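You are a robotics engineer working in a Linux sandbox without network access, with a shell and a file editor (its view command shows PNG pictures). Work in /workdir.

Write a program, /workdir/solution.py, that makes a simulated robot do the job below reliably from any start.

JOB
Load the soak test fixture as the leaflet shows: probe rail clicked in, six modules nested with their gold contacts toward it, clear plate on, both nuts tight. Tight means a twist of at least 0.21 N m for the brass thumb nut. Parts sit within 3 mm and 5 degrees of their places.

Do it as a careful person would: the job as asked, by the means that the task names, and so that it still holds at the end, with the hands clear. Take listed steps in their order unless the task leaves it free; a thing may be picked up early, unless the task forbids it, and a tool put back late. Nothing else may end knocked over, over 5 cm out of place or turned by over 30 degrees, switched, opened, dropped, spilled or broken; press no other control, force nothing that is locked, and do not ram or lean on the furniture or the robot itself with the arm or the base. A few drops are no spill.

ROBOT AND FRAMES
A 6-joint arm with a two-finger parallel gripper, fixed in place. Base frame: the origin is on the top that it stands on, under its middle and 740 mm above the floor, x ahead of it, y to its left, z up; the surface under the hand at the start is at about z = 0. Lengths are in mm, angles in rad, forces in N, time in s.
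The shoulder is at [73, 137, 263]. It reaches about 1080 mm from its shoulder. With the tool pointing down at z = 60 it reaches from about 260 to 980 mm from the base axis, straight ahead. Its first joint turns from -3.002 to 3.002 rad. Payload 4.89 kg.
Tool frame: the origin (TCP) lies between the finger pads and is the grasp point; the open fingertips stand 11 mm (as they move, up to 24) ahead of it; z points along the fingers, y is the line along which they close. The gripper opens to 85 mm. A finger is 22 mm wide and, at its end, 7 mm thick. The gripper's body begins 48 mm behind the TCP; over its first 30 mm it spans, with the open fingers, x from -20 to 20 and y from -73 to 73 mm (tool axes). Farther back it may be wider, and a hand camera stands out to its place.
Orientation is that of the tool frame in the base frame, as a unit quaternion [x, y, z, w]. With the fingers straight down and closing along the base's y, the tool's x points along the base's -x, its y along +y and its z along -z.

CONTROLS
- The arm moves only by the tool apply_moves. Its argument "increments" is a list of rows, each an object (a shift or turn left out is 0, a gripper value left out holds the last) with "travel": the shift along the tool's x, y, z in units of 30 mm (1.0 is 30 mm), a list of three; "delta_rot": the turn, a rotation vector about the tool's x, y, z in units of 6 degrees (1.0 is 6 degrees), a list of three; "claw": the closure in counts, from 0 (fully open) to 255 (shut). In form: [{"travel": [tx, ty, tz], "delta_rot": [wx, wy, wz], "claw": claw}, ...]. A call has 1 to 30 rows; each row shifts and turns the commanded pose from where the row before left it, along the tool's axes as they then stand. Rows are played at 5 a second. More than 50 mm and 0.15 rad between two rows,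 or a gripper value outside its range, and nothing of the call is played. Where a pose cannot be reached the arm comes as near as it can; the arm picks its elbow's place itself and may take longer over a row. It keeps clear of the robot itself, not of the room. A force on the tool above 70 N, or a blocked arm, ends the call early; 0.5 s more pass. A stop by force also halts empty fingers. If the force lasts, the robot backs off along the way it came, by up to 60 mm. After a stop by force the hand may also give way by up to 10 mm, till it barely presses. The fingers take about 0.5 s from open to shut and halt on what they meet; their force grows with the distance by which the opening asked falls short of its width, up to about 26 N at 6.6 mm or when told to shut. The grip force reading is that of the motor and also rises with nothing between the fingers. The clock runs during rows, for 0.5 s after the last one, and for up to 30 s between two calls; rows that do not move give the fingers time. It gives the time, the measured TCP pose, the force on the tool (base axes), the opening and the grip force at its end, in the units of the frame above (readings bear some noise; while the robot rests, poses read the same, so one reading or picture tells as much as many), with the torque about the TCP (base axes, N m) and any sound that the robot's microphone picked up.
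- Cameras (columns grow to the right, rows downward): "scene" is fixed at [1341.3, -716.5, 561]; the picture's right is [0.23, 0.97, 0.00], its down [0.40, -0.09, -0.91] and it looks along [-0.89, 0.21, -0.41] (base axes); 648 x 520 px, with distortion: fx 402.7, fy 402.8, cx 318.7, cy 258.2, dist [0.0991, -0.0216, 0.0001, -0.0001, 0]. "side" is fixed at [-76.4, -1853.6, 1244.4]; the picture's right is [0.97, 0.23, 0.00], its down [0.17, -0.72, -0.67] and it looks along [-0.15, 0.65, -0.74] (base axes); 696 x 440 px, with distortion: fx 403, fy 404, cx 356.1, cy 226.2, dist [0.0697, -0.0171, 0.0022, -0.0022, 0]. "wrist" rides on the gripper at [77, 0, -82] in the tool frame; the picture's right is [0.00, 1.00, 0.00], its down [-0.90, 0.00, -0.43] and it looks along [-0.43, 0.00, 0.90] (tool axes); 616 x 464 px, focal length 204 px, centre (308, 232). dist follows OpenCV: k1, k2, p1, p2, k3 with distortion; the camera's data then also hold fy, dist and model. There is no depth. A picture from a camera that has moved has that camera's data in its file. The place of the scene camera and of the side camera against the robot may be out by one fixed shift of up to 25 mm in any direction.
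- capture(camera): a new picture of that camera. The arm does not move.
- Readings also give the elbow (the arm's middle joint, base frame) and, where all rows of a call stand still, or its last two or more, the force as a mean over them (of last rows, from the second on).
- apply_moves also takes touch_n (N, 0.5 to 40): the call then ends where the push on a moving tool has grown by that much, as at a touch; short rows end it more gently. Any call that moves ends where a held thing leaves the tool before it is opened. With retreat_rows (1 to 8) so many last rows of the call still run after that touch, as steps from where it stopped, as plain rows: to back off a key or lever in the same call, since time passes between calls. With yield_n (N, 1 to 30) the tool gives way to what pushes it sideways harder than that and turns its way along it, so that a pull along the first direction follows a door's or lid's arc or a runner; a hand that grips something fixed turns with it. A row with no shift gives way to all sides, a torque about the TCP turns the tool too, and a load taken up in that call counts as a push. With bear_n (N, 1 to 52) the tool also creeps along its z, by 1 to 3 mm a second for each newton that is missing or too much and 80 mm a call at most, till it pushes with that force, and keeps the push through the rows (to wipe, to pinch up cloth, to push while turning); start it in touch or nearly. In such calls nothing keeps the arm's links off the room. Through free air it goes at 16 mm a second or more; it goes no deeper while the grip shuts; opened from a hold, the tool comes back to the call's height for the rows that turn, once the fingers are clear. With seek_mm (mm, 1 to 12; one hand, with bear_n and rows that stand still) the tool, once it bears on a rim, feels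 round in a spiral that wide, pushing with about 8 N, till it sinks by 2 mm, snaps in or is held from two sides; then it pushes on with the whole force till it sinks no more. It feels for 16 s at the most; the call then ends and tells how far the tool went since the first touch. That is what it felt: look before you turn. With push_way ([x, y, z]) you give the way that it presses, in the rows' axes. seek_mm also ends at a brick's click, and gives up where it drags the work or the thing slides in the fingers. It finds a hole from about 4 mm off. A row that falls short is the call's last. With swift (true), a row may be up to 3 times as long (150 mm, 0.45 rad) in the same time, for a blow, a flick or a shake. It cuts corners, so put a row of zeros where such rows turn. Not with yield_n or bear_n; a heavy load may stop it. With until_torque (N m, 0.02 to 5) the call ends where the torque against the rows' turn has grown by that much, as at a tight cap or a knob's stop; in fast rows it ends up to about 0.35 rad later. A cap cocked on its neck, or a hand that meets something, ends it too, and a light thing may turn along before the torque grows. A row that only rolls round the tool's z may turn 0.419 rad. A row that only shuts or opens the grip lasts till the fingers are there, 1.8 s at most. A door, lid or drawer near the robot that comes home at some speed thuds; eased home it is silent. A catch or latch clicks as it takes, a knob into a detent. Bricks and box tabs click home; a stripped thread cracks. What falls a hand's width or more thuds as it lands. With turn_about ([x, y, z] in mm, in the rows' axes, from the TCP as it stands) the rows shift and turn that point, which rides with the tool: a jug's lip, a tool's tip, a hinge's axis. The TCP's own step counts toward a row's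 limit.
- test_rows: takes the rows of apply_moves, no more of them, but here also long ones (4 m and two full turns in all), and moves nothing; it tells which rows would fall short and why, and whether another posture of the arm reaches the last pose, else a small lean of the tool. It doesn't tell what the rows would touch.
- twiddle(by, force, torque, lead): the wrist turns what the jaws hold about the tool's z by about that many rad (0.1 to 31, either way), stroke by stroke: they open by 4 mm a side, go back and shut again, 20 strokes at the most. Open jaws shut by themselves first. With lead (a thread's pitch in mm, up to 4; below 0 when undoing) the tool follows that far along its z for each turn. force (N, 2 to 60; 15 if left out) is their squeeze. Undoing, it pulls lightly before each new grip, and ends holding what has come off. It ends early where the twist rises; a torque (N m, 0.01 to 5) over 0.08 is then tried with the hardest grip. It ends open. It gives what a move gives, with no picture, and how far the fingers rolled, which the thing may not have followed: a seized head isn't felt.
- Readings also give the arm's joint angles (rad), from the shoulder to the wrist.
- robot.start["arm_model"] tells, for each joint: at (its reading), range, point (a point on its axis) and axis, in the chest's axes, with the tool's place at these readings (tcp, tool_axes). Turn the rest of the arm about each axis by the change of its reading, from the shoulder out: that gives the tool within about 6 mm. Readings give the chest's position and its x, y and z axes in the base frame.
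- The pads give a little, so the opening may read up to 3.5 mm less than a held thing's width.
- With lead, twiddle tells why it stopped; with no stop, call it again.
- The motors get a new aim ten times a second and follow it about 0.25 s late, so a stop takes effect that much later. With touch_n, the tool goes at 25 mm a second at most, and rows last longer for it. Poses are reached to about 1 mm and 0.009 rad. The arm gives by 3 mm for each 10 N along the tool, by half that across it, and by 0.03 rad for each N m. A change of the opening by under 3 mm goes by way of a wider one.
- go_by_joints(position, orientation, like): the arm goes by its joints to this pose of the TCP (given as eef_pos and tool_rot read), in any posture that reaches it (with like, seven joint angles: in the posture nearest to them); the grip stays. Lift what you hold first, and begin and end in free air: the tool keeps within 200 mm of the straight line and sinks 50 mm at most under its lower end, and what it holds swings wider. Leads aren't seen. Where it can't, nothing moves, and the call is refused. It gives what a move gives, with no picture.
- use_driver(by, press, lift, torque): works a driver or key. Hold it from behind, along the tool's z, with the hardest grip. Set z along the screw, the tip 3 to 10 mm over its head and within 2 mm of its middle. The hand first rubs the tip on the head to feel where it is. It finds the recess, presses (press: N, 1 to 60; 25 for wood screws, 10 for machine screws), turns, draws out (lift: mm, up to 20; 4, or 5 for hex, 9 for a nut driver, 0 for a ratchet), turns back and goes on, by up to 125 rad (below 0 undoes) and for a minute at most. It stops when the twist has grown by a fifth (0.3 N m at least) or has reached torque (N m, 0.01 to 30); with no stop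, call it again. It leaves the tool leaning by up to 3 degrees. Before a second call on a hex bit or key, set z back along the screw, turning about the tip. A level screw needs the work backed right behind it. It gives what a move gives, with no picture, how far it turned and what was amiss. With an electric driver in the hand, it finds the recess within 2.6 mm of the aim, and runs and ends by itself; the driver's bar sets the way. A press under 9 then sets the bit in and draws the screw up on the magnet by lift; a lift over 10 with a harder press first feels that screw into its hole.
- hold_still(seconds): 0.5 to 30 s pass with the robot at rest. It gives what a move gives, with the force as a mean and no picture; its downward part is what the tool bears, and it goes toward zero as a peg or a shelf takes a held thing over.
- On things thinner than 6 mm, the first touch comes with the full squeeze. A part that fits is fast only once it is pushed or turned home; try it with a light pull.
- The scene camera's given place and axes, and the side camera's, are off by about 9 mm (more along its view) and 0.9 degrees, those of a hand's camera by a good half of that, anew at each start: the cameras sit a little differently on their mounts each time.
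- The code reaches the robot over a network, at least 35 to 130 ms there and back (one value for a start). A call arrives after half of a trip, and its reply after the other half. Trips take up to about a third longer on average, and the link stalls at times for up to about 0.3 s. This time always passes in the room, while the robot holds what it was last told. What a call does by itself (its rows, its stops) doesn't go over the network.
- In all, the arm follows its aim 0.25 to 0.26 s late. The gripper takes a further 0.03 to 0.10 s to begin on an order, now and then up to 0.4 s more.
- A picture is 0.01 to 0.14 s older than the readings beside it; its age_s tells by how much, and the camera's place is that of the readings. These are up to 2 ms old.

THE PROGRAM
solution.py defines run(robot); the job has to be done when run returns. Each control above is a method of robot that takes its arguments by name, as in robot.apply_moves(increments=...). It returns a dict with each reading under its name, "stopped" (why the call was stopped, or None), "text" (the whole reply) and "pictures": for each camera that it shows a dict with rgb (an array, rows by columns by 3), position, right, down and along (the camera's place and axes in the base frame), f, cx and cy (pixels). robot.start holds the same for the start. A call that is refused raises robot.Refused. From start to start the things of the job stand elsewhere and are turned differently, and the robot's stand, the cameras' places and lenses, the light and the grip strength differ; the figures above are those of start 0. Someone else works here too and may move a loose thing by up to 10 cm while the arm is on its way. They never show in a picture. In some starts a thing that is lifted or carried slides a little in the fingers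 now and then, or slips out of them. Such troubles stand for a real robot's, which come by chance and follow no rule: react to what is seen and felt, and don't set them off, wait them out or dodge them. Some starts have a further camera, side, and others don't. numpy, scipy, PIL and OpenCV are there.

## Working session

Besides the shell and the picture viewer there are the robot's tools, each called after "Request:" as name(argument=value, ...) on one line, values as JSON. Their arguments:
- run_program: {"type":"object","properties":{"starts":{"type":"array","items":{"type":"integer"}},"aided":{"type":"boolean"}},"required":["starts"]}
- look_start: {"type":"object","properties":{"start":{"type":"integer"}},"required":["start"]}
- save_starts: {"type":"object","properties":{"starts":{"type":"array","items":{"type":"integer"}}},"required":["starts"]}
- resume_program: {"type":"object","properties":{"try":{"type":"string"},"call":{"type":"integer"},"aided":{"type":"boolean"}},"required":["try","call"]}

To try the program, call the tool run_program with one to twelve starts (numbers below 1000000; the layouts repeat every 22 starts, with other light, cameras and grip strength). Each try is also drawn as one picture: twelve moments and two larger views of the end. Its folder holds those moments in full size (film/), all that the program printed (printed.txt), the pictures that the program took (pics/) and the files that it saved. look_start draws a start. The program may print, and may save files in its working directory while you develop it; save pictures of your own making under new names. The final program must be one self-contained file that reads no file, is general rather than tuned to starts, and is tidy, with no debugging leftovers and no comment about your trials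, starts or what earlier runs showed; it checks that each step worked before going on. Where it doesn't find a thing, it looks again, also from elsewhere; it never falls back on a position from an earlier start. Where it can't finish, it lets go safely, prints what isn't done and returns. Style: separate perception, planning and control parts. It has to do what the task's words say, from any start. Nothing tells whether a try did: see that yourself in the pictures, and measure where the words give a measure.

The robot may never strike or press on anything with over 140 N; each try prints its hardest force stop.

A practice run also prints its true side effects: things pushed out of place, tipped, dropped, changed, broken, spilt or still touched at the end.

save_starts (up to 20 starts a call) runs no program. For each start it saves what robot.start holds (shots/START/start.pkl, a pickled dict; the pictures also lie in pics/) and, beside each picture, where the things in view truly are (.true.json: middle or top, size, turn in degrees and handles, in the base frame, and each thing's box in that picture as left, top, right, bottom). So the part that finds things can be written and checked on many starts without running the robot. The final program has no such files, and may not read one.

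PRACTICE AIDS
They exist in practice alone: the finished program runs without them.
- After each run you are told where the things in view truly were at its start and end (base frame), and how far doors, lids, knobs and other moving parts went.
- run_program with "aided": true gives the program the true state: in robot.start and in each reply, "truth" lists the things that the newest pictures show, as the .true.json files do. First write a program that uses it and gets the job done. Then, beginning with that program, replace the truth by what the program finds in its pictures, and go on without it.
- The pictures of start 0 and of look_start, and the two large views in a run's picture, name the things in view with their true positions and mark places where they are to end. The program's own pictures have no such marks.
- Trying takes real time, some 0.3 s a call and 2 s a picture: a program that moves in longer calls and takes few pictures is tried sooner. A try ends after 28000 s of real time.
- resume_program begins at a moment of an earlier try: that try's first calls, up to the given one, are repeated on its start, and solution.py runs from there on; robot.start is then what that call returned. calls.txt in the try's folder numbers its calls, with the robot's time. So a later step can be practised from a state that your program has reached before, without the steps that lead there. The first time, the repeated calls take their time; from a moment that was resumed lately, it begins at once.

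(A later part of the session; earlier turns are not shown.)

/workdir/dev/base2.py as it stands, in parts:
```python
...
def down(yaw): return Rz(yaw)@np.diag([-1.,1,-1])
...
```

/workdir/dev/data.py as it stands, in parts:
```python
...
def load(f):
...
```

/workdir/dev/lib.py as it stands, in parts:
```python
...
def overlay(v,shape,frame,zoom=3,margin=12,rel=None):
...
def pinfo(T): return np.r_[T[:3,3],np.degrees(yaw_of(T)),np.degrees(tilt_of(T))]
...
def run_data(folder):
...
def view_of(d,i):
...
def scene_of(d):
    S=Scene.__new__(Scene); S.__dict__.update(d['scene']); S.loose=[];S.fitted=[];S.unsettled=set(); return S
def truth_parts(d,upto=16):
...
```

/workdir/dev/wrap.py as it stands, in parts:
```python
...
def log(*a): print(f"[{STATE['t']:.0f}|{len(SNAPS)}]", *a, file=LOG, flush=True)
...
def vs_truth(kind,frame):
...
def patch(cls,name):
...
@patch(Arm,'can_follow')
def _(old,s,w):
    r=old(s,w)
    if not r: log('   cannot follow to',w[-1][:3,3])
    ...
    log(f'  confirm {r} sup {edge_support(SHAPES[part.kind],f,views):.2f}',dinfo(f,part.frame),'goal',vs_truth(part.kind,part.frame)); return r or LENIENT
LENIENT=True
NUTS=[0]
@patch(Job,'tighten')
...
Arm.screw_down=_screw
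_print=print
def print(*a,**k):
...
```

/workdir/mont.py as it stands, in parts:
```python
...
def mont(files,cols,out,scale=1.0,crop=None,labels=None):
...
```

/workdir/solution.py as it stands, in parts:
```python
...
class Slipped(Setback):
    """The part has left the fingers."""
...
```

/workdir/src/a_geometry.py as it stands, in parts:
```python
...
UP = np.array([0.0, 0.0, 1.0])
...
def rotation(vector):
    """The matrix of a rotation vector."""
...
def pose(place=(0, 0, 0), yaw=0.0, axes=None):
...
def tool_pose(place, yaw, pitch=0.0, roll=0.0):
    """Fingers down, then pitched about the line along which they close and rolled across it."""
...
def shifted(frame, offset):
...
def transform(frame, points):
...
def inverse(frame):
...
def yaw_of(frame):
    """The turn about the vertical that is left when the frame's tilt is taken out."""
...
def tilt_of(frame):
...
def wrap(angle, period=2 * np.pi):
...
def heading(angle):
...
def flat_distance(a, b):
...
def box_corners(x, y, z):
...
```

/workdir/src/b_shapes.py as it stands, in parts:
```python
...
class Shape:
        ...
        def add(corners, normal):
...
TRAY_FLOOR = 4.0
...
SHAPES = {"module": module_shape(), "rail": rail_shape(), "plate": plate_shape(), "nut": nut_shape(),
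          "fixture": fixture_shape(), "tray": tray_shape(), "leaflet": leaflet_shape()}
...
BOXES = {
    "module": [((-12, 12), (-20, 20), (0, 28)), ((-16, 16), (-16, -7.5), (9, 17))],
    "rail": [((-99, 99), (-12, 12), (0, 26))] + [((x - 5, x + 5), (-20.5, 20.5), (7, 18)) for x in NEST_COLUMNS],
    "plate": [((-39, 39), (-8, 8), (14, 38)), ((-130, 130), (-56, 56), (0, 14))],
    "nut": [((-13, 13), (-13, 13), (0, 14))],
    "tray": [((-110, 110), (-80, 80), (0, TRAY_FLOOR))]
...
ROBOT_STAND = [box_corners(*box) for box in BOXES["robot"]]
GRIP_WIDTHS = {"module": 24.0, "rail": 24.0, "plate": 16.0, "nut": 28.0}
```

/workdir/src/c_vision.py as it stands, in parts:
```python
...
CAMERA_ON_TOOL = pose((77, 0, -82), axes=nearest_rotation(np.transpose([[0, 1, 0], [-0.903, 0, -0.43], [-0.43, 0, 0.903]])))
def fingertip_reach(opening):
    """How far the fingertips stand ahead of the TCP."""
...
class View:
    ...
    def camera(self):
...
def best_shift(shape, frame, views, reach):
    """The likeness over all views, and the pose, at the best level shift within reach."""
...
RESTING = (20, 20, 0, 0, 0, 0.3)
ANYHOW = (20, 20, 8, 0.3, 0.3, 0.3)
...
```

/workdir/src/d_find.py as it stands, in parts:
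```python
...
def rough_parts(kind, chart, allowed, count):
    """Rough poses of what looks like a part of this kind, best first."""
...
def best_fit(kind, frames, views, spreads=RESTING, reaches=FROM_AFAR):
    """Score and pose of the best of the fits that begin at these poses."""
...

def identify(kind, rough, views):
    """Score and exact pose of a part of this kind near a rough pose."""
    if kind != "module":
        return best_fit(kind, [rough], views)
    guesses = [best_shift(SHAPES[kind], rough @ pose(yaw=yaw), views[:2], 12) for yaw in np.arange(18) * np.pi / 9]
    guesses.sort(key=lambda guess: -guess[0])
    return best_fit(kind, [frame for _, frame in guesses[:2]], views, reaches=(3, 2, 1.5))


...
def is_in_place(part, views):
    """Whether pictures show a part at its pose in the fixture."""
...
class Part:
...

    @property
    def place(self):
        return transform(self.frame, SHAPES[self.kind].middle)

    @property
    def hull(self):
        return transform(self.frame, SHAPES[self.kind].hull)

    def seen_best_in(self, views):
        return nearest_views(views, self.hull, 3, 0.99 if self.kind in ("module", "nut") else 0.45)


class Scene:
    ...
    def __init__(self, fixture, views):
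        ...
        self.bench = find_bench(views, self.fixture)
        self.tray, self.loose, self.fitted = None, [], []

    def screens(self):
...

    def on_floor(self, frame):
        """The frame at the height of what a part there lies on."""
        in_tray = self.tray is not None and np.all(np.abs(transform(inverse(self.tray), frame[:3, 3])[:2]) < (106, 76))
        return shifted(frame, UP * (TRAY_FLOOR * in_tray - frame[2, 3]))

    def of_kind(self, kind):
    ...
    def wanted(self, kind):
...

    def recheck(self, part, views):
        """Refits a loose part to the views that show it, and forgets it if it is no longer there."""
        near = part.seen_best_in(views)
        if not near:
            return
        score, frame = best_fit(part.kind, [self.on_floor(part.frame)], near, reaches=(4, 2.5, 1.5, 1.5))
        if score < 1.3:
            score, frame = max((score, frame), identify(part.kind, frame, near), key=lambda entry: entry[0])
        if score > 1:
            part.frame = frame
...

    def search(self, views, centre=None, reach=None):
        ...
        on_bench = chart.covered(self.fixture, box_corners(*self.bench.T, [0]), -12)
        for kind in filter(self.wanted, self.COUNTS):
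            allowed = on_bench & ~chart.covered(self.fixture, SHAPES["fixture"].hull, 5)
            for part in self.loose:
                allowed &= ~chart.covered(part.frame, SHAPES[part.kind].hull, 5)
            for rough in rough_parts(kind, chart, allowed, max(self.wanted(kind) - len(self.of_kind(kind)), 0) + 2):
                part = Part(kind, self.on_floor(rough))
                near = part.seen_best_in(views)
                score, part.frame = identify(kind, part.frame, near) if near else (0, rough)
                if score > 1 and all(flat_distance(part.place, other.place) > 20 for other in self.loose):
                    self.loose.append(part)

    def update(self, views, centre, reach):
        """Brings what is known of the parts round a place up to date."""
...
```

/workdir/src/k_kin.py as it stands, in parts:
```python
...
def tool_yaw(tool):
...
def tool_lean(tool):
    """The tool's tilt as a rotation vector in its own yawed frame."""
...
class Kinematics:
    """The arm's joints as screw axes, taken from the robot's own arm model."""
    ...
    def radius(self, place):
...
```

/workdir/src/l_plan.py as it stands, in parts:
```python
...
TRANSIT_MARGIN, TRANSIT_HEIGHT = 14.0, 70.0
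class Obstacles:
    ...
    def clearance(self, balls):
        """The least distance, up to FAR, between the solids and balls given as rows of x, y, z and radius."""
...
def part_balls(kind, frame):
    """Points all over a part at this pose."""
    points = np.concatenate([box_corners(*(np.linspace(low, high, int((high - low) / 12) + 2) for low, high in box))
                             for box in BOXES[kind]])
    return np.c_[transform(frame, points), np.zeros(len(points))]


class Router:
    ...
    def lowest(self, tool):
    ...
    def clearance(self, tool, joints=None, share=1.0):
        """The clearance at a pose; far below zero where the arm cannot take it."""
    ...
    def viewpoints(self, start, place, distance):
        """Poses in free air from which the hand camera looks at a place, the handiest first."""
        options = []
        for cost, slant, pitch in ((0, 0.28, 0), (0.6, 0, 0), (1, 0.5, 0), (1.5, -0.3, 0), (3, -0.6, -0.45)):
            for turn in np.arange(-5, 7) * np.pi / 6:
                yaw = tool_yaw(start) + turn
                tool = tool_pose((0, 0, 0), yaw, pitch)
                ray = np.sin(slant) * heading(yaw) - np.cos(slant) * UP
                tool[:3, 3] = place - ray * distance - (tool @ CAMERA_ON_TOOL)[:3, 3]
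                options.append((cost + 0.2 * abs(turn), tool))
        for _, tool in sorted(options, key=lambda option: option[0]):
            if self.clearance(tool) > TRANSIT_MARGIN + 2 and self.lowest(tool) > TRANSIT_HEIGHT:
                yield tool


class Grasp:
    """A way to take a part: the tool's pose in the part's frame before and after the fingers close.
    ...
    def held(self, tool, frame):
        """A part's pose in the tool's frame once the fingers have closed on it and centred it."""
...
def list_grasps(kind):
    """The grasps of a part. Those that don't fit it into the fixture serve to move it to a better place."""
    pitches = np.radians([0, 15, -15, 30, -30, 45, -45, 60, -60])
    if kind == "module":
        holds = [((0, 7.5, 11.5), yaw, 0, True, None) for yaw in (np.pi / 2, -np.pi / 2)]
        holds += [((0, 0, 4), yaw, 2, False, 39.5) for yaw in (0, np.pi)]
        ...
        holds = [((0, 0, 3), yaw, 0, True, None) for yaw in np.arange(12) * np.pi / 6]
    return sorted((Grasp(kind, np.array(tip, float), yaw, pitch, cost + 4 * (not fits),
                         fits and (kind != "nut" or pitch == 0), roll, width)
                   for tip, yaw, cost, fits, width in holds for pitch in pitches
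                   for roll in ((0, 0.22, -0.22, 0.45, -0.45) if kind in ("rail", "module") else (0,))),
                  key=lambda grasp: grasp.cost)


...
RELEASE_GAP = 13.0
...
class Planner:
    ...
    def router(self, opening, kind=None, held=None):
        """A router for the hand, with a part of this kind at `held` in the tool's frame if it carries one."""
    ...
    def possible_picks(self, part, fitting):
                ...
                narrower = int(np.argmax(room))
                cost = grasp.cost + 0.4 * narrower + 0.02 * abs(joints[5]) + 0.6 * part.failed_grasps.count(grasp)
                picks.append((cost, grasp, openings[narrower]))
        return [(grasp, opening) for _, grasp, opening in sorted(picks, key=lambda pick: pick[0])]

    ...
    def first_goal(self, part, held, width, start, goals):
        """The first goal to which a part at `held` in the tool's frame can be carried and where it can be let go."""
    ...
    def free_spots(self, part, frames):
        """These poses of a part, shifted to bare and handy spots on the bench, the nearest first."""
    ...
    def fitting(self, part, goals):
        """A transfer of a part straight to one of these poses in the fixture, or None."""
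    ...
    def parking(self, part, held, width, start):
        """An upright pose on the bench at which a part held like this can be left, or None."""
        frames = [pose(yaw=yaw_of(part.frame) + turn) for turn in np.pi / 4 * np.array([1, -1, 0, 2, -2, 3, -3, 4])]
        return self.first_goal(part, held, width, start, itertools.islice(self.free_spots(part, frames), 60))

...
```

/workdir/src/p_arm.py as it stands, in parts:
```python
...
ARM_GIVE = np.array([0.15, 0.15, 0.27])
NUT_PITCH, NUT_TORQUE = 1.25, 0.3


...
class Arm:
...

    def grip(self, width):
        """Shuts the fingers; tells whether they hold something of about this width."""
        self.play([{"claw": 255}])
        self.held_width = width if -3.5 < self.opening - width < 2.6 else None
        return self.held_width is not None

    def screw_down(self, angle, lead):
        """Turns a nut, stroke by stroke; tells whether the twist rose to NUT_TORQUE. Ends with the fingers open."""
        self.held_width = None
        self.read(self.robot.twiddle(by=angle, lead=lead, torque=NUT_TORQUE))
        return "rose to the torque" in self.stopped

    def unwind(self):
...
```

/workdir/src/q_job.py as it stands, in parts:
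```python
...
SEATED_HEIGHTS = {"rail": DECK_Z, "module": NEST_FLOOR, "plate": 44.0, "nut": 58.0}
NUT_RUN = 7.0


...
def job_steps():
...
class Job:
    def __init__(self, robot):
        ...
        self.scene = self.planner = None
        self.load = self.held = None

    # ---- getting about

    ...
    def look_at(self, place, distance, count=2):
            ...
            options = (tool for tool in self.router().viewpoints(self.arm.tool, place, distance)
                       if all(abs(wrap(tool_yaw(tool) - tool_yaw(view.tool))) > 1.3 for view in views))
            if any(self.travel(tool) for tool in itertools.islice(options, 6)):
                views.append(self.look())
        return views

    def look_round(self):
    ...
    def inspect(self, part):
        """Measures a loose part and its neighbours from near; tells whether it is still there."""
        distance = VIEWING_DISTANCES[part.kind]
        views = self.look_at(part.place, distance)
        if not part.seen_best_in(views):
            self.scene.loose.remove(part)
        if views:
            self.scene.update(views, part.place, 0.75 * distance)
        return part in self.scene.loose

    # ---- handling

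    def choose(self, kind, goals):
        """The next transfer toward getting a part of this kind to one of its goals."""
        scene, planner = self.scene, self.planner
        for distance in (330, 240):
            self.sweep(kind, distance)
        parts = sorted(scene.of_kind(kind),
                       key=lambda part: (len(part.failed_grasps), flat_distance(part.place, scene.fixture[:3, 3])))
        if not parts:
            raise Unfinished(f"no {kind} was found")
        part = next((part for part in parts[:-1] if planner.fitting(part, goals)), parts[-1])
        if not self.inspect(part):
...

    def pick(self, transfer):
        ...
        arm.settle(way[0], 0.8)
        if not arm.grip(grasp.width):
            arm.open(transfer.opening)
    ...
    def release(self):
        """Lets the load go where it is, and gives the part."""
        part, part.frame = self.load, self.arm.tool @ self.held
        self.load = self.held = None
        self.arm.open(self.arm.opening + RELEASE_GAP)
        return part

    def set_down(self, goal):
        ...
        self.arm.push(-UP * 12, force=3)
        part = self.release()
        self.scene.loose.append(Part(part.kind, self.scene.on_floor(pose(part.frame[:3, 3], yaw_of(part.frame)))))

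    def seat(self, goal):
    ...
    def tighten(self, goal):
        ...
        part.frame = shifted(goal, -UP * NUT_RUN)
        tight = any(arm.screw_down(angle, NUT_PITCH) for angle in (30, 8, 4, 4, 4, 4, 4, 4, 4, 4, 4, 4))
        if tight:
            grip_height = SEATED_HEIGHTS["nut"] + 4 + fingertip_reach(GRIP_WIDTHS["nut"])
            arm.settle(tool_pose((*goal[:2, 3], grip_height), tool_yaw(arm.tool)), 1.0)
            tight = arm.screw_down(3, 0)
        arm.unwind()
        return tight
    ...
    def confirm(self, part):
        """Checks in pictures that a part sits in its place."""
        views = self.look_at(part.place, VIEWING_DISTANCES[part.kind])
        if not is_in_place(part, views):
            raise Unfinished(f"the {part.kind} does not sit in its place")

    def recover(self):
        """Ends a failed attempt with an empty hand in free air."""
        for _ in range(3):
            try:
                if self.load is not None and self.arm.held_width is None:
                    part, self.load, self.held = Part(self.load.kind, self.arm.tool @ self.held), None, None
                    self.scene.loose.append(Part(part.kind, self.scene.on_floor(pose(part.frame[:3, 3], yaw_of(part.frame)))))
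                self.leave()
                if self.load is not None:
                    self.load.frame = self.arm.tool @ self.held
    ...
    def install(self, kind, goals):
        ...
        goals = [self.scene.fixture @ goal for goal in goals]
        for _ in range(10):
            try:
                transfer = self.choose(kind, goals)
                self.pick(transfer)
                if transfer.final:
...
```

```bash
cd /workdir; cp -r src tmp/src_v1; python - <<'E'
import re
def sub(f,a,b):
    s=open(f).read(); assert s.count(a)==1,(f,a[:60],s.count(a)); open(f,'w').write(s.replace(a,b))
B='src/b_shapes.py'; D='src/d_find.py'; L='src/l_plan.py'; P='src/p_arm.py'; Q='src/q_job.py'
sub(B,'''GRIP_WIDTHS = {"module": 24.0, "rail": 24.0, "plate": 16.0, "nut": 28.0}
''','''GRIP_WIDTHS = {"module": 24.0, "rail": 24.0, "plate": 16.0, "nut": 28.0}


def body_points(kind):
    """Points all through the boxes of a part."""
    return np.concatenate([box_corners(*(np.linspace(low, high, int((high - low) / 12) + 2) for low, high in box))
                           for box in BOXES[kind]])


def lying(kind, underside):
    """A part's pose, with its middle over the origin, where this direction of its own points down."""
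    underside = np.array(underside) / np.linalg.norm(underside)
    axis = np.cross(underside, -UP) + [1e-9, 0, 0]
    frame = pose(axes=rotation(axis / np.linalg.norm(axis) * np.arccos(-underside[2])))
    middle, hull = transform(frame, SHAPES[kind].middle), transform(frame, SHAPES[kind].hull)
    return shifted(frame, -np.r_[middle[:2], hull[:, 2].min()])


# The ways in which a part that has fallen over can come to rest.
TOPPLED = {kind: [lying(kind, underside) for underside in undersides] for kind, undersides in {
    "module": [(0, 1, 0), (0, -1, 0), (0, -0.86, 0.51), (1, 0.13, 0), (-1, 0.13, 0), (0, 0, 1)],
    "rail": [(0, side, slope) for side in (-1, 1) for slope in (-0.8, 0, 0.6)],
    "nut": [(1, 0, 0)], "plate": []}.items()}
''')
sub(D,'''def identify(kind, rough, views):
    """Score and exact pose of a part of this kind near a rough pose."""
    if kind != "module":
        return best_fit(kind, [rough], views)
    guesses = [best_shift(SHAPES[kind], rough @ pose(yaw=yaw), views[:2], 12) for yaw in np.arange(18) * np.pi / 9]
    guesses.sort(key=lambda guess: -guess[0])
    return best_fit(kind, [frame for _, frame in guesses[:2]], views, reaches=(3, 2, 1.5))
''','''def likely_poses(kind, rough, rests, views, count):
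    """The poses near a rough one, lying in one of these ways at any turn, that look most like the pictures."""
    guesses = [best_shift(SHAPES[kind], rough @ pose(yaw=yaw) @ rest, views[:2], 12)
               for rest in rests for yaw in np.arange(18) * np.pi / 9]
    return [frame for _, frame in sorted(guesses, key=lambda guess: -guess[0])[:count]]


def identify(kind, rough, views):
    """Score and exact pose of a part of this kind that stands near a rough pose."""
    if kind != "module":
        return best_fit(kind, [rough], views)
    return best_fit(kind, likely_poses(kind, rough, [np.eye(4)], views, 2), views, reaches=(3, 2, 1.5))


def identify_fallen(kind, rough, views):
    """The same for a part that may have fallen over or may lean on something."""
    standing = identify(kind, rough, views)
    if kind in ("module", "nut"):
        starts = likely_poses(kind, rough, TOPPLED[kind], views, 5)
    else:
        starts = [rough @ rest for rest in TOPPLED[kind]]
    score, frame = best_fit(kind, starts + [standing[1]], views, ANYHOW, (4, 3, 2, 1.5, 1.5))
    differs = tilt_of(frame) > 0.08 or frame[2, 3] > rough[2, 3] + 3
    return (score, frame) if differs and score > standing[0] + 0.04 else standing
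''')
sub(D,'''    def seen_best_in(self, views):
''','''    @property
    def stands(self):
        """Whether it is upright on the bench or in the tray."""
        return tilt_of(self.frame) < 1e-3 and self.frame[2, 3] < TRAY_FLOOR + 1

    def overlaps(self, other):
        points = transform(inverse(other.frame) @ self.frame, body_points(self.kind))
        return any(np.all((points > low + 3.5) & (points < high - 3.5), axis=1).any()
                   for low, high in np.swapaxes(BOXES[other.kind], 1, 2))

    def seen_best_in(self, views):
''')
sub(D,'''        self.tray, self.loose, self.fitted = None, [], []
''','''        self.tray, self.loose, self.fitted, self.fallen = None, [], [], set()
''')
sub(D,'''    def on_floor(self, frame):
        """The frame at the height of what a part there lies on."""
        in_tray = self.tray is not None and np.all(np.abs(transform(inverse(self.tray), frame[:3, 3])[:2]) < (106, 76))
        return shifted(frame, UP * (TRAY_FLOOR * in_tray - frame[2, 3]))
''','''    def on_floor(self, place, yaw):
        """The pose of a part that stands at a place, on the bench or in the tray."""
        in_tray = self.tray is not None and np.all(np.abs(transform(inverse(self.tray), place)[:2]) < (106, 76))
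        return pose((*place[:2], TRAY_FLOOR * in_tray), yaw)
''')
sub(D,'''    def recheck(self, part, views):
        """Refits a loose part to the views that show it, and forgets it if it is no longer there."""
        near = part.seen_best_in(views)
        if not near:
            return
        score, frame = best_fit(part.kind, [self.on_floor(part.frame)], near, reaches=(4, 2.5, 1.5, 1.5))
        if score < 1.3:
            score, frame = max((score, frame), identify(part.kind, frame, near), key=lambda entry: entry[0])
''','''    def identify(self, part, views):
        """Score and pose of a part like this one near its place."""
        rough = self.on_floor(part.place, yaw_of(part.frame))
        return (identify_fallen if part.kind in self.fallen else identify)(part.kind, rough, views)

    def recheck(self, part, views):
        """Refits a loose part to the views that show it, and forgets it if it is no longer there."""
        near = part.seen_best_in(views)
        if not near:
            return
        start, spreads = (self.on_floor(part.place, yaw_of(part.frame)), RESTING) if part.stands else (part.frame, ANYHOW)
        score, frame = best_fit(part.kind, [start], near, spreads, (4, 2.5, 1.5, 1.5))
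        if score < 1.3:
            score, frame = max((score, frame), self.identify(part, near), key=lambda entry: entry[0])
''')
sub(D,'''        for kind in filter(self.wanted, self.COUNTS):
            allowed''','''        for kind, count in self.COUNTS.items():
            missing = self.wanted(kind) - len(self.of_kind(kind))
            if not self.wanted(kind) or (count == 1 and missing == 0):
                continue
            allowed''')
sub(D,'''            for rough in rough_parts(kind, chart, allowed, max(self.wanted(kind) - len(self.of_kind(kind)), 0) + 2):
                part = Part(kind, self.on_floor(rough))
                near = part.seen_best_in(views)
                score, part.frame = identify(kind, part.frame, near) if near else (0, rough)
                if score > 1 and all(flat_distance(part.place, other.place) > 20 for other in self.loose):
                    self.loose.append(part)
''','''            guesses = [Part(kind, rough) for rough in rough_parts(kind, chart, allowed, max(missing, 0) + 2)]
            fits = [self.identify(guess, guess.seen_best_in(views)) for guess in guesses if guess.seen_best_in(views)]
            for score, frame in sorted(fits, key=lambda entry: -entry[0])[:1 if count == 1 else None]:
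                part = Part(kind, frame)
                if score > 1 and not any(part.overlaps(other) for other in self.loose):
                    self.loose.append(part)
''')
sub(L,'''    """Points all over a part at this pose."""
    points = np.concatenate([box_corners(*(np.linspace(low, high, int((high - low) / 12) + 2) for low, high in box))
                             for box in BOXES[kind]])
    return np.c_[transform(frame, points), np.zeros(len(points))]
''','''    """A part at this pose as balls without a radius."""
    points = transform(frame, body_points(kind))
    return np.c_[points, np.zeros(len(points))]
''')
sub(L,'''        options = []
        for cost, slant, pitch in ((0, 0.28, 0), (0.6, 0, 0), (1, 0.5, 0), (1.5, -0.3, 0), (3, -0.6, -0.45)):
            for turn in np.arange(-5, 7) * np.pi / 6:
                yaw = tool_yaw(start) + turn
                tool = tool_pose((0, 0, 0), yaw, pitch)
                ray = np.sin(slant) * heading(yaw) - np.cos(slant) * UP
                tool[:3, 3] = place - ray * distance - (tool @ CAMERA_ON_TOOL)[:3, 3]
                options.append((cost + 0.2 * abs(turn), tool))
        for _, tool in sorted(options, key=lambda option: option[0]):
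            if self.clearance(tool) > TRANSIT_MARGIN + 2 and self.lowest(tool) > TRANSIT_HEIGHT:
                yield tool
''','''        aims = ((0, 0.28, 0), (0.6, 0, 0), (1, 0.5, 0), (1.5, -0.3, 0), (2, -0.3, 0.45), (2.5, -0.6, 0.45),
                (2.5, 0.6, -0.45), (3, -0.5, 0.8), (3.5, -0.85, 0.8))
        options = itertools.product(aims, (1.0, 1.3, 1.7), np.arange(-5, 7) * np.pi / 6)
        for (_, slant, pitch), stretch, turn in sorted(options, key=lambda it: it[0][0] + 6 * it[1] + 0.2 * abs(it[2])):
            yaw = tool_yaw(start) + turn
            sight = (np.cos(slant) * UP - np.sin(slant) * heading(yaw)) * distance * stretch
            tool = tool_pose((0, 0, 0), yaw, pitch)
            tool[:3, 3] = place + sight - (tool @ CAMERA_ON_TOOL)[:3, 3]
            line_of_sight = np.c_[place + np.linspace(0.4, 1, 12)[:, None] * sight, np.zeros(12)]
            if self.lowest(tool) > TRANSIT_HEIGHT and self.obstacles.clearance(line_of_sight) > 10 \\
                    and self.clearance(tool) > TRANSIT_MARGIN + 2:
                yield tool
''')
sub(L,'''    pitches = np.radians([0, 15, -15, 30, -30, 45, -45, 60, -60])
    if kind == "module":
''','''    pitches = np.radians([0, 15, -15, 30, -30, 45, -45, 60, -60])
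    if kind == "module":
''')
sub(P,'''NUT_PITCH, NUT_TORQUE = 1.25, 0.3
''','')
sub(P,'''    def grip(self, width):
        """Shuts the fingers; tells whether they hold something of about this width."""
        self.play([{"claw": 255}])
        self.held_width = width if -3.5 < self.opening - width < 2.6 else None
''','''    def grip(self, width, spare):
        """Shuts the fingers; tells whether they hold something of about this width, or up to `spare` wider."""
        self.play([{"claw": 255}])
        self.held_width = width if -3.5 < self.opening - width < 2.6 + spare else None
''')
sub(P,'''    def screw_down(self, angle, lead):
        """Turns a nut, stroke by stroke; tells whether the twist rose to NUT_TORQUE. Ends with the fingers open."""
        self.held_width = None
        self.read(self.robot.twiddle(by=angle, lead=lead, torque=NUT_TORQUE))
        return "rose to the torque" in self.stopped
''','''    def screw_down(self, angle, lead, torque):
        """Turns a nut, stroke by stroke, and ends open. Gives whether the twist rose to the torque, and the angle."""
        self.held_width = None
        reply = self.robot.twiddle(by=angle, lead=lead, torque=torque)
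        self.read(reply)
        return "rose to the torque" in self.stopped, abs(reply.get("fingers rolled") or 0.0)
''')
sub(Q,'''NUT_RUN = 7.0
''','''NUT_RUN, NUT_PITCH = 7.0, 1.25
NUT_TORQUE, PROOF_TORQUES = 0.3, (0.25, 0.25, 0.24, 0.23, 0.22)
''')
sub(Q,'''                       if all(abs(wrap(tool_yaw(tool) - tool_yaw(view.tool))) > 1.3 for view in views))
            if any(self.travel(tool) for tool in itertools.islice(options, 6)):
''','''                       if all(abs(wrap(tool_yaw(tool) - tool_yaw(view.tool))) > 1.3
                              or flat_distance((tool @ CAMERA_ON_TOOL)[:3, 3], view.camera[:3, 3]) > 0.5 * distance
                              for view in views))
            if any(self.travel(tool) for tool in itertools.islice(options, 15)):
''')
sub(Q,'''        views = self.look_at(part.place, distance)
        if not part.seen_best_in(views):
            self.scene.loose.remove(part)
        if views:
            self.scene.update(views, part.place, 0.75 * distance)
        return part in self.scene.loose
''','''        views = self.look_at(part.place, distance)
        if not part.seen_best_in(views):
            views += self.look_at(part.place, 1.4 * distance, 4)
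        if views:
            self.scene.update(views, part.place, 0.75 * distance)
        return part in self.scene.loose

    def find_fallen(self, part):
        """Looks for a part that has left the fingers; the hand may have gone on a little since it fell."""
        self.scene.fallen.add(part.kind)
        place = self.arm.tool[:3, 3] * [1, 1, 0]
        place += (part.place - place) * [1, 1, 0] * 70 / max(70, flat_distance(part.place, place))
        views = self.look_at(place, 230, 3)
        if views:
            self.scene.update(views, place, 150)
''')
sub(Q,'''        parts = sorted(scene.of_kind(kind),
                       key=lambda part: (len(part.failed_grasps), flat_distance(part.place, scene.fixture[:3, 3])))
''','''        parts = sorted(scene.of_kind(kind), key=lambda part: (len(part.failed_grasps), part.stands,
                                                              flat_distance(part.place, scene.fixture[:3, 3])))
''')
sub(Q,'''if planner.fitting(part, goals)), parts[-1])''','''if not part.stands or planner.fitting(part, goals)), parts[-1])''')
sub(Q,'''arm.grip(grasp.width):''','''arm.grip(grasp.width, 0.6 * grasp.spare):''')
sub(Q,'''        """Lets the load go where it is, and gives the part."""
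        part, part.frame = self.load, self.arm.tool @ self.held
        self.load = self.held = None
        self.arm.open(self.arm.opening + RELEASE_GAP)
        return part
''','''        self.load = self.held = None
        self.arm.open(self.arm.opening + RELEASE_GAP)
''')
sub(Q,'''        part = self.release()
        self.scene.loose.append(Part(part.kind, self.scene.on_floor(pose(part.frame[:3, 3], yaw_of(part.frame)))))
''','''        self.scene.loose.append(Part(self.load.kind, goal))
        self.release()
''')
sub(Q,'''        tight = any(arm.screw_down(angle, NUT_PITCH) for angle in (30, 8, 4, 4, 4, 4, 4, 4, 4, 4, 4, 4))
        if tight:
            grip_height = SEATED_HEIGHTS["nut"] + 4 + fingertip_reach(GRIP_WIDTHS["nut"])
            arm.settle(tool_pose((*goal[:2, 3], grip_height), tool_yaw(arm.tool)), 1.0)
            tight = arm.screw_down(3, 0)
''','''        to_go = 2 * np.pi * (NUT_RUN / NUT_PITCH + 1)
        for _ in range(6):
            stopped, turned = arm.screw_down(min(to_go, 30), NUT_PITCH, NUT_TORQUE)
            to_go -= turned
            if stopped or to_go < 1:
                break
        grip_height = SEATED_HEIGHTS["nut"] + 4 + fingertip_reach(GRIP_WIDTHS["nut"])
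        arm.settle(tool_pose((*goal[:2, 3], grip_height), tool_yaw(arm.tool)), 1.0)
        tight = any(arm.screw_down(3, 0, torque)[0] for torque in PROOF_TORQUES)
''')
sub(Q,'''        views = self.look_at(part.place, VIEWING_DISTANCES[part.kind])
        if not is_in_place(part, views):
            raise Unfinished(f"the {part.kind} does not sit in its place")
''','''        distance = VIEWING_DISTANCES[part.kind]
        if any(is_in_place(part, self.look_at(part.place, stretch * distance, count))
               for stretch, count in ((1, 2), (1.15, 4))):
            return
        if part.kind in ("rail", "nut"):
            raise Unfinished(f"the {part.kind} does not sit in its place")
        self.scene.fitted.remove(part)
        self.scene.loose.append(part)
        self.scene.fallen.add(part.kind)
        raise Setback(f"the {part.kind} does not sit in its place")
''')
sub(Q,'''    def recover(self):
        """Ends a failed attempt with an empty hand in free air."""
        for _ in range(3):
            try:
                if self.load is not None and self.arm.held_width is None:
                    part, self.load, self.held = Part(self.load.kind, self.arm.tool @ self.held), None, None
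                    self.scene.loose.append(Part(part.kind, self.scene.on_floor(pose(part.frame[:3, 3], yaw_of(part.frame)))))
                self.leave()
''','''    def recover(self):
        """Ends a failed attempt with an empty hand in free air."""
        for _ in range(3):
            try:
                if self.load is not None and self.arm.held_width is None:
                    part, self.load, self.held = self.load, None, None
                    self.find_fallen(part)
                self.leave()
''')
sub(Q,'''        for _ in range(10):
            try:
                transfer = self.choose(kind, goals)
''','''        transfer = None
        for _ in range(12):
            try:
                if transfer is not None and transfer.part in self.scene.loose:
                    self.inspect(transfer.part)
                transfer = None
                transfer = self.choose(kind, goals)
''')
E
python - <<'E'
import re
s=open('/workdir/dev/wrap.py').read()
a=s.index("NUTS=[0]"); b=s.index("_print=print")
s=s[:a]+'''@patch(Arm,'screw_down')
def _(old,s,angle,lead,torque):
    r=old(s,angle,lead,torque); log('   tw',round(angle,1),torque,r,'z',s.tool[2,3].round(1),s.force); return r
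@patch(Job,'find_fallen')
def _(old,s,part):
    old(s,part); log('  fallen',*[f'{pinfo(p.frame)}{vs_truth(p.kind,p.frame)}' for p in s.scene.of_kind(part.kind) if flat_distance(p.place,s.arm.tool[:3,3])<300])
'''+s[b:]
s=s.replace('''def _(old,s,w):
    r=old(s,w); log('  grip\'''','''def _(old,s,w,sp):
    r=old(s,w,sp); log('  grip\'''').replace("LENIENT=True","LENIENT=False")
open('/workdir/dev/wrap.py','w').write(s)
s=open('/workdir/dev/lib.py').read().replace("S.unsettled=set()","S.fallen=set()"); open('/workdir/dev/lib.py','w').write(s)
E
bash dev/build.sh dev; cat > tmp/d10.py <<'E'
import sys; sys.path.insert(0,'/workdir/dev')
from lib import *
d=run_data('023_start10'); ims=[]
for ids in ((98,99),(54,55),(97,96),(219,220)):
    V=[view_of(d,i) for i in ids]; t0=time.time()
    rough=pose((793,-151,0))
    s,f=identify_fallen('module',rough,V)
    print(ids,s,identify('module',rough,V)[0],transform(f,SHAPES['module'].middle),-f[2,:3],time.time()-t0)
    ims+=[cv2.resize(overlay(v,SHAPES['module'],f,4),(240,240)) for v in V]
mont(ims,4,'tmp/a.png')
# viewpoints near the base
d=run_data('023_start0'); S=scene_of(d); S.loose=truth_parts(d); K=Kinematics(d['start']); R=Planner(K,S).router(85)
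for t in itertools.islice(R.viewpoints(d['log'][55]['tool'],np.array([212,-62,14.]),180),8): print(t[:3,3],np.degrees(tool_lean(t)),np.degrees(tool_yaw(t)).round(),(t@CAMERA_ON_TOOL)[:3,3])
E
python tmp/d10.py
```

```text
1884 solution.py
(98, 99) 1.1714762654797786 0.8645084397546177 [ 790.32 -154.81   15.96] [-0.99  0.16  0.04] 3.8462555408477783
(54, 55) 1.1649890192623797 0.8881473335726509 [ 789.78 -154.9    16.01] [-0.99  0.17  0.  ] 2.7920122146606445
(97, 96) 1.3674236577132652 1.0135995930638808 [ 789.79 -154.82   15.79] [-0.99  0.17  0.01] 2.0769309997558594
(219, 220) 1.164131945577161 0.8638404566666176 [ 790.   -155.06   16.53] [-0.99  0.16  0.03] 3.704094886779785
[ 315.48 -165.2   155.55] [0. 0. 0.] -45.0 [ 260.96 -110.83  237.55]
[ 250.02 -203.12  155.55] [0. 0. 0.] -75.0 [ 229.99 -128.77  237.55]
[353.22 -99.64 155.55] [0. 0. 0.] -15.0 [278.82 -79.81 237.55]
[353.12 -23.98 155.55] [0. 0. 0.] 15.0 [278.77 -44.01 237.55]
[ 284.8  -134.61  130.22] [-0.   25.78  0.  ] -45.0 [ 260.96 -110.83  237.55]
[ 238.75 -161.28  130.22] [-0.   25.78 -0.  ] -75.0 [ 229.99 -128.77  237.55]
[311.35 -88.48 130.22] [-0.   25.78  0.  ] -15.0 [278.82 -79.81 237.55]
[311.28 -35.25 130.22] [-0.   25.78 -0.  ] 15.0 [278.77 -44.01 237.55]
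```

View /workdir/tmp/a.png

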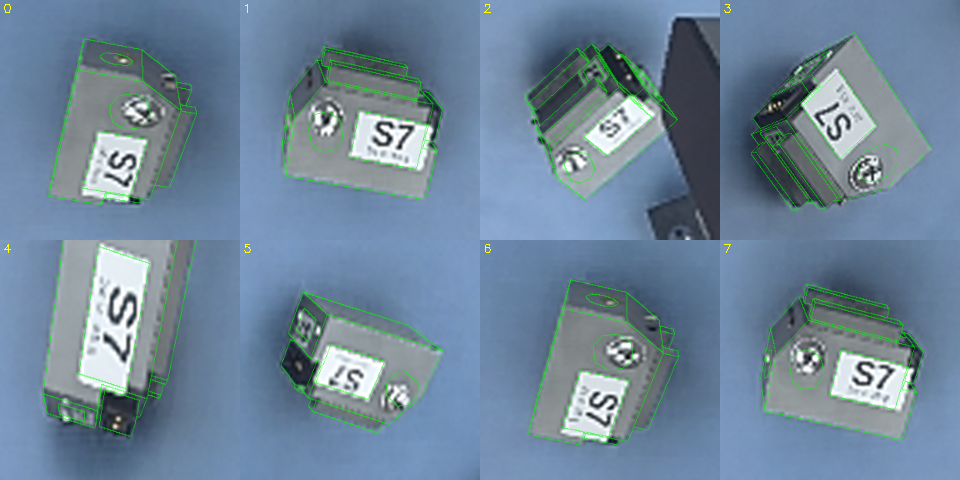

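```bash
cd /workdir; python - <<'E'
def sub(f,a,b):
    s=open(f).read(); assert s.count(a)==1,(f,a[:60],s.count(a)); open(f,'w').write(s.replace(a,b))
B='src/b_shapes.py'; D='src/d_find.py'; L='src/l_plan.py'; P='src/p_arm.py'; Q='src/q_job.py'
sub(L,'''    return sorted((Grasp(kind, np.array(tip, float), yaw, pitch, cost + 4 * (not fits),
                         fits and (kind != "nut" or pitch == 0), roll, width)
                   for tip, yaw, cost, fits, width in holds for pitch in pitches
                   for roll in ((0, 0.22, -0.22, 0.45, -0.45) if kind in ("rail", "module") else (0,))),
                  key=lambda grasp: grasp.cost)
''','''    grasps = [Grasp(kind, np.array(tip, float), yaw, pitch, cost + 4 * (not fits),
                    fits and (kind != "nut" or pitch == 0), roll, width)
              for tip, yaw, cost, fits, width in holds for pitch in pitches
              for roll in ((0, 0.22, -0.22, 0.45, -0.45) if kind in ("rail", "module") else (0,))]
    if kind == "module":
        grasps += [Grasp(kind, np.array([0.0, 8.5, 1.5]), side * np.pi / 2, -side * pitch, 4, False)
                   for side in (-1, 1) for pitch in np.radians([125, 135, 145])]
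    return sorted(grasps, key=lambda grasp: grasp.cost)
''')
sub(L,'''        """An upright pose on the bench at which a part held like this can be left, or None."""
        frames = [pose(yaw=yaw_of(part.frame) + turn) for turn in np.pi / 4 * np.array([1, -1, 0, 2, -2, 3, -3, 4])]
''','''        """A pose on the bench at which a part can be left, or None: upright, or on its back if it is held from below."""
        rest = TOPPLED[part.kind][0] if held[2, 2] > 0 else np.eye(4)
        frames = [pose(yaw=yaw_of(part.frame) + turn) @ rest for turn in np.pi / 4 * np.array([1, -1, 0, 2, -2, 3, -3, 4])]
''')
sub(L,'''                cost = grasp.cost + 0.4 * narrower + 0.02 * abs(joints[5]) + 0.6 * part.failed_grasps.count(grasp)
''','''                cost = (grasp.cost + 0.4 * narrower + 0.02 * abs(joints[5]) + 0.6 * part.failed_grasps.count(grasp)
                        + 2.5 * max(0.0, np.linalg.norm(tool_lean(tool)) - 0.8))
''')
sub(D,'''    return (score, frame) if differs and score > standing[0] + 0.04 else standing
''','''    return (1.1 * score, frame) if differs and score > standing[0] + 0.04 else standing
''')
E
cat > tmp/dt.py <<'E'
import sys; sys.path.insert(0,'/workdir/dev')
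from lib import *
d=run_data('023_start10'); S=scene_of(d); K=Kinematics(d['start']); P=Planner(K,S)
goals=[S.fixture@g for g in job_steps()[1][2]]
for kind in ('module','rail','nut'):
  goals=[S.fixture@g for g in [s for s in job_steps() if s[1]==kind][0][2]]
  for rest in TOPPLED[kind]:
    out=[]
    for yaw in (0.3,2,4):
        part=Part(kind,pose((760,-155,0),yaw)@rest); S.loose=[part]; t0=time.time(); o=''
        for k in range(3):
            T=P.fitting(part,goals) or P.relocation(part)
            if T is None: o+=' FAIL'; break
            o+=f" {'fit' if T.final else 'park'} {np.degrees(tool_lean(part.frame@T.grasp.taking))[:2].round()}->{np.degrees(tool_lean(T.goal@T.grasp.holding))[:2].round()}"
            part.frame=T.goal
            if T.final: break
        out.append(o+f' {time.time()-t0:.0f}s')
    print(kind,-rest[2,:3],'|'.join(out),flush=True)
E
python tmp/dt.py
```

```text
module [-0.  1. -0.]  fit [-0. 60.]->[ -0. -30.] 0s| park [-0. 45.]->[  0. -45.] fit [0. 0.]->[0. 0.] 2s| park [-0. 45.]->[  0. -45.] fit [0. 0.]->[0. 0.] 2s
module [-0. -1. -0.]  fit [ 0. 45.]->[  0. -45.] 0s| fit [ 0. 45.]->[  0. -45.] 1s| fit [  0. -45.]->[ 0. 45.] 0s
module [-0.   -0.86  0.51]  park [-9. 75.]->[  0. -45.] fit [0. 0.]->[0. 0.] 3s| FAIL 2s| FAIL 2s
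module [ 0.99  0.13 -0.  ]  park [-8. 45.]->[  0. -45.] fit [0. 0.]->[0. 0.] 2s| park [  8. -45.]->[ 0. 45.] fit [0. 0.]->[0. 0.] 1s| park [-8. 45.]->[  0. -45.] fit [0. 0.]->[0. 0.] 1s
module [-0.99  0.13 -0.  ]  park [ -8. -45.]->[ 0. 45.] fit [0. 0.]->[0. 0.] 1s| park [ 8. 45.]->[  0. -45.] fit [0. 0.]->[0. 0.] 1s| park [ 8. 45.]->[  0. -45.] fit [0. 0.]->[0. 0.] 1s
module [-0. -0.  1.]  park [ -0. -45.]->[-0. 45.] fit [-0. 60.]->[ -0. -30.] 2s| park [ -0. -45.]->[-0. 45.] fit [-0. 60.]->[ -0. -30.] 2s| park [-0. 45.]->[ -0. -45.] fit [-0. 60.]->[ -0. -30.] 2s
rail [-0.   -0.78 -0.62]  fit [51. -0.]->[0. 0.] 2s| fit [-52. -11.]->[ -0. -15.] 6s| fit [-51.  -0.]->[0. 0.] 0s
rail [-0. -1. -0.]  FAIL 2s| FAIL 2s| FAIL 1s
rail [-0.   -0.86  0.51]  FAIL 3s| FAIL 3s| FAIL 2s
rail [-0.    0.78 -0.62]  fit [-51.   0.]->[0. 0.] 0s| fit [51.  0.]->[0. 0.] 0s| fit [ 53. -21.]->[ -0. -30.] 8s
rail [-0.  1. -0.]  FAIL 2s| FAIL 1s| FAIL 2s
rail [-0.    0.86  0.51]  FAIL 2s| FAIL 2s| FAIL 3s
nut [ 1. -0. -0.]  park [ 0. 45.]->[ -0. -45.] fit [0. 0.]->[0. 0.] 1s| park [ -0. -45.]->[ 0. 45.] fit [0. 0.]->[0. 0.] 1s| park [ 0. 45.]->[ -0. -45.] fit [0. 0.]->[0. 0.] 1s
```

```bash
cd /workdir; python - <<'E'
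def sub(f,a,b):
    s=open(f).read(); assert s.count(a)==1,(f,a[:60],s.count(a)); open(f,'w').write(s.replace(a,b))
L='src/l_plan.py'
sub(L,'''        """A pose on the bench at which a part can be left, or None: upright, or on its back if it is held from below."""
        rest = TOPPLED[part.kind][0] if held[2, 2] > 0 else np.eye(4)
        frames = [pose(yaw=yaw_of(part.frame) + turn) @ rest for turn in np.pi / 4 * np.array([1, -1, 0, 2, -2, 3, -3, 4])]
        return self.first_goal(part, held, width, start, itertools.islice(self.free_spots(part, frames), 60))
''','''        """A pose on the bench at which a part can be left, or None: upright, or on end if it is held from below."""
        rests = TOPPLED[part.kind][:2] if held[2, 2] > 0 else [np.eye(4)]
        frames = [pose(yaw=yaw_of(part.frame) + turn) @ rest
                  for turn in np.pi / 4 * np.array([1, -1, 0, 2, -2, 3, -3, 4]) for rest in rests]
        return self.first_goal(part, held, width, start, itertools.islice(self.free_spots(part, frames), 80))
''')
sub(L,'''        grasps += [Grasp(kind, np.array([0.0, 8.5, 1.5]), side * np.pi / 2, -side * pitch, 4, False)
                   for side in (-1, 1) for pitch in np.radians([125, 135, 145])]
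''','''        grasps += [Grasp(kind, np.array([0.0, 8.0 * end, 1.5]), side * np.pi / 2, -side * end * pitch, 4, False)
                   for side in (-1, 1) for end in (-1, 1) for pitch in np.radians([120, 135])]
''')
E
sed -i "s/for kind in ('module','rail','nut')/for kind in ('module',)/" tmp/dt.py; python tmp/dt.py
cat > dev/drop.py <<'E'

# ---------------- practice: drop each part once in a tilted attitude
CH=np.random.default_rng(5); DROPS={}
@patch(Job,'pick')
def _(old,s,T):
    old(s,T); k=T.part.kind; key=len(s.scene.fitted)
    if DROPS.get(key,0)<1:
        DROPS[key]=DROPS.get(key,0)+1
        for _ in range(40):
            tool=s.arm.tool; amount={'plate':0.2}.get(k,1.0)
            to=(s.scene.fixture[:3,3]-tool[:3,3])*[1,1,0]
            pitch,roll=(CH.choice([-1,1])*CH.uniform(.5,1.1)*amount,CH.normal(0,.3)*amount) if CH.random()<.6 and k!='rail' else (CH.normal(0,.2)*amount,CH.choice([-1,1])*CH.uniform(.5,.9)*amount)
            g=tool_pose(tool[:3,3]+to*CH.uniform(-.1,.15)+UP*CH.uniform(0,25),tool_yaw(tool),pitch,roll)
            if s.router().clearance(g)>14 and s.travel(g): break
        log('DROP at',s.arm.tool[:3,3],np.degrees(tool_lean(s.arm.tool)))
        s.arm.open(85); raise Slipped('practice drop')
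@patch(Job,'tighten')
def _(old,s,goal):
    return old(s,goal)
E
cat > dev/build.sh <<'E'
cd /workdir; cat src/*.py > solution.py; [ "$1" = dev ] && cat dev/wrap.py >> solution.py; [ -n "$2" ] && cat dev/$2.py >> solution.py; python -m pyflakes solution.py 2>/dev/null | grep -v "redefinition of unused '_'"; python -c "import solution" ; wc -l solution.py
E
bash dev/build.sh dev
```

```text
module [-0.  1. -0.]  fit [-0. 60.]->[ -0. -30.] 0s| park [-0. 45.]->[  0. -45.] fit [0. 0.]->[0. 0.] 1s| park [-0. 45.]->[  0. -45.] fit [0. 0.]->[0. 0.] 2s
module [-0. -1. -0.]  fit [ 0. 45.]->[  0. -45.] 0s| fit [ 0. 45.]->[  0. -45.] 0s| fit [  0. -45.]->[ 0. 45.] 0s
module [-0.   -0.86  0.51]  park [-9. 75.]->[  0. -45.] fit [0. 0.]->[0. 0.] 3s| FAIL 2s| FAIL 3s
module [ 0.99  0.13 -0.  ]  park [-8. 45.]->[  0. -45.] fit [0. 0.]->[0. 0.] 1s| park [  8. -45.]->[ 0. 45.] fit [0. 0.]->[0. 0.] 1s| park [-8. 45.]->[  0. -45.] fit [0. 0.]->[0. 0.] 1s
module [-0.99  0.13 -0.  ]  park [ -8. -45.]->[ 0. 45.] fit [0. 0.]->[0. 0.] 1s| park [ 8. 45.]->[  0. -45.] fit [0. 0.]->[0. 0.] 2s| park [ 8. 45.]->[  0. -45.] fit [0. 0.]->[0. 0.] 1s
module [-0. -0.  1.]  park [ -0. -45.]->[-0. 45.] fit [-0. 60.]->[ -0. -30.] 3s| park [ -0. -45.]->[-0. 45.] fit [-0. 60.]->[ -0. -30.] 2s| park [-0. 45.]->[ -0. -45.] fit [-0. 60.]->[ -0. -30.] 2s
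1890 solution.py
```

```bash
cd /workdir; bash dev/build.sh dev drop
```

```text
1909 solution.py
```

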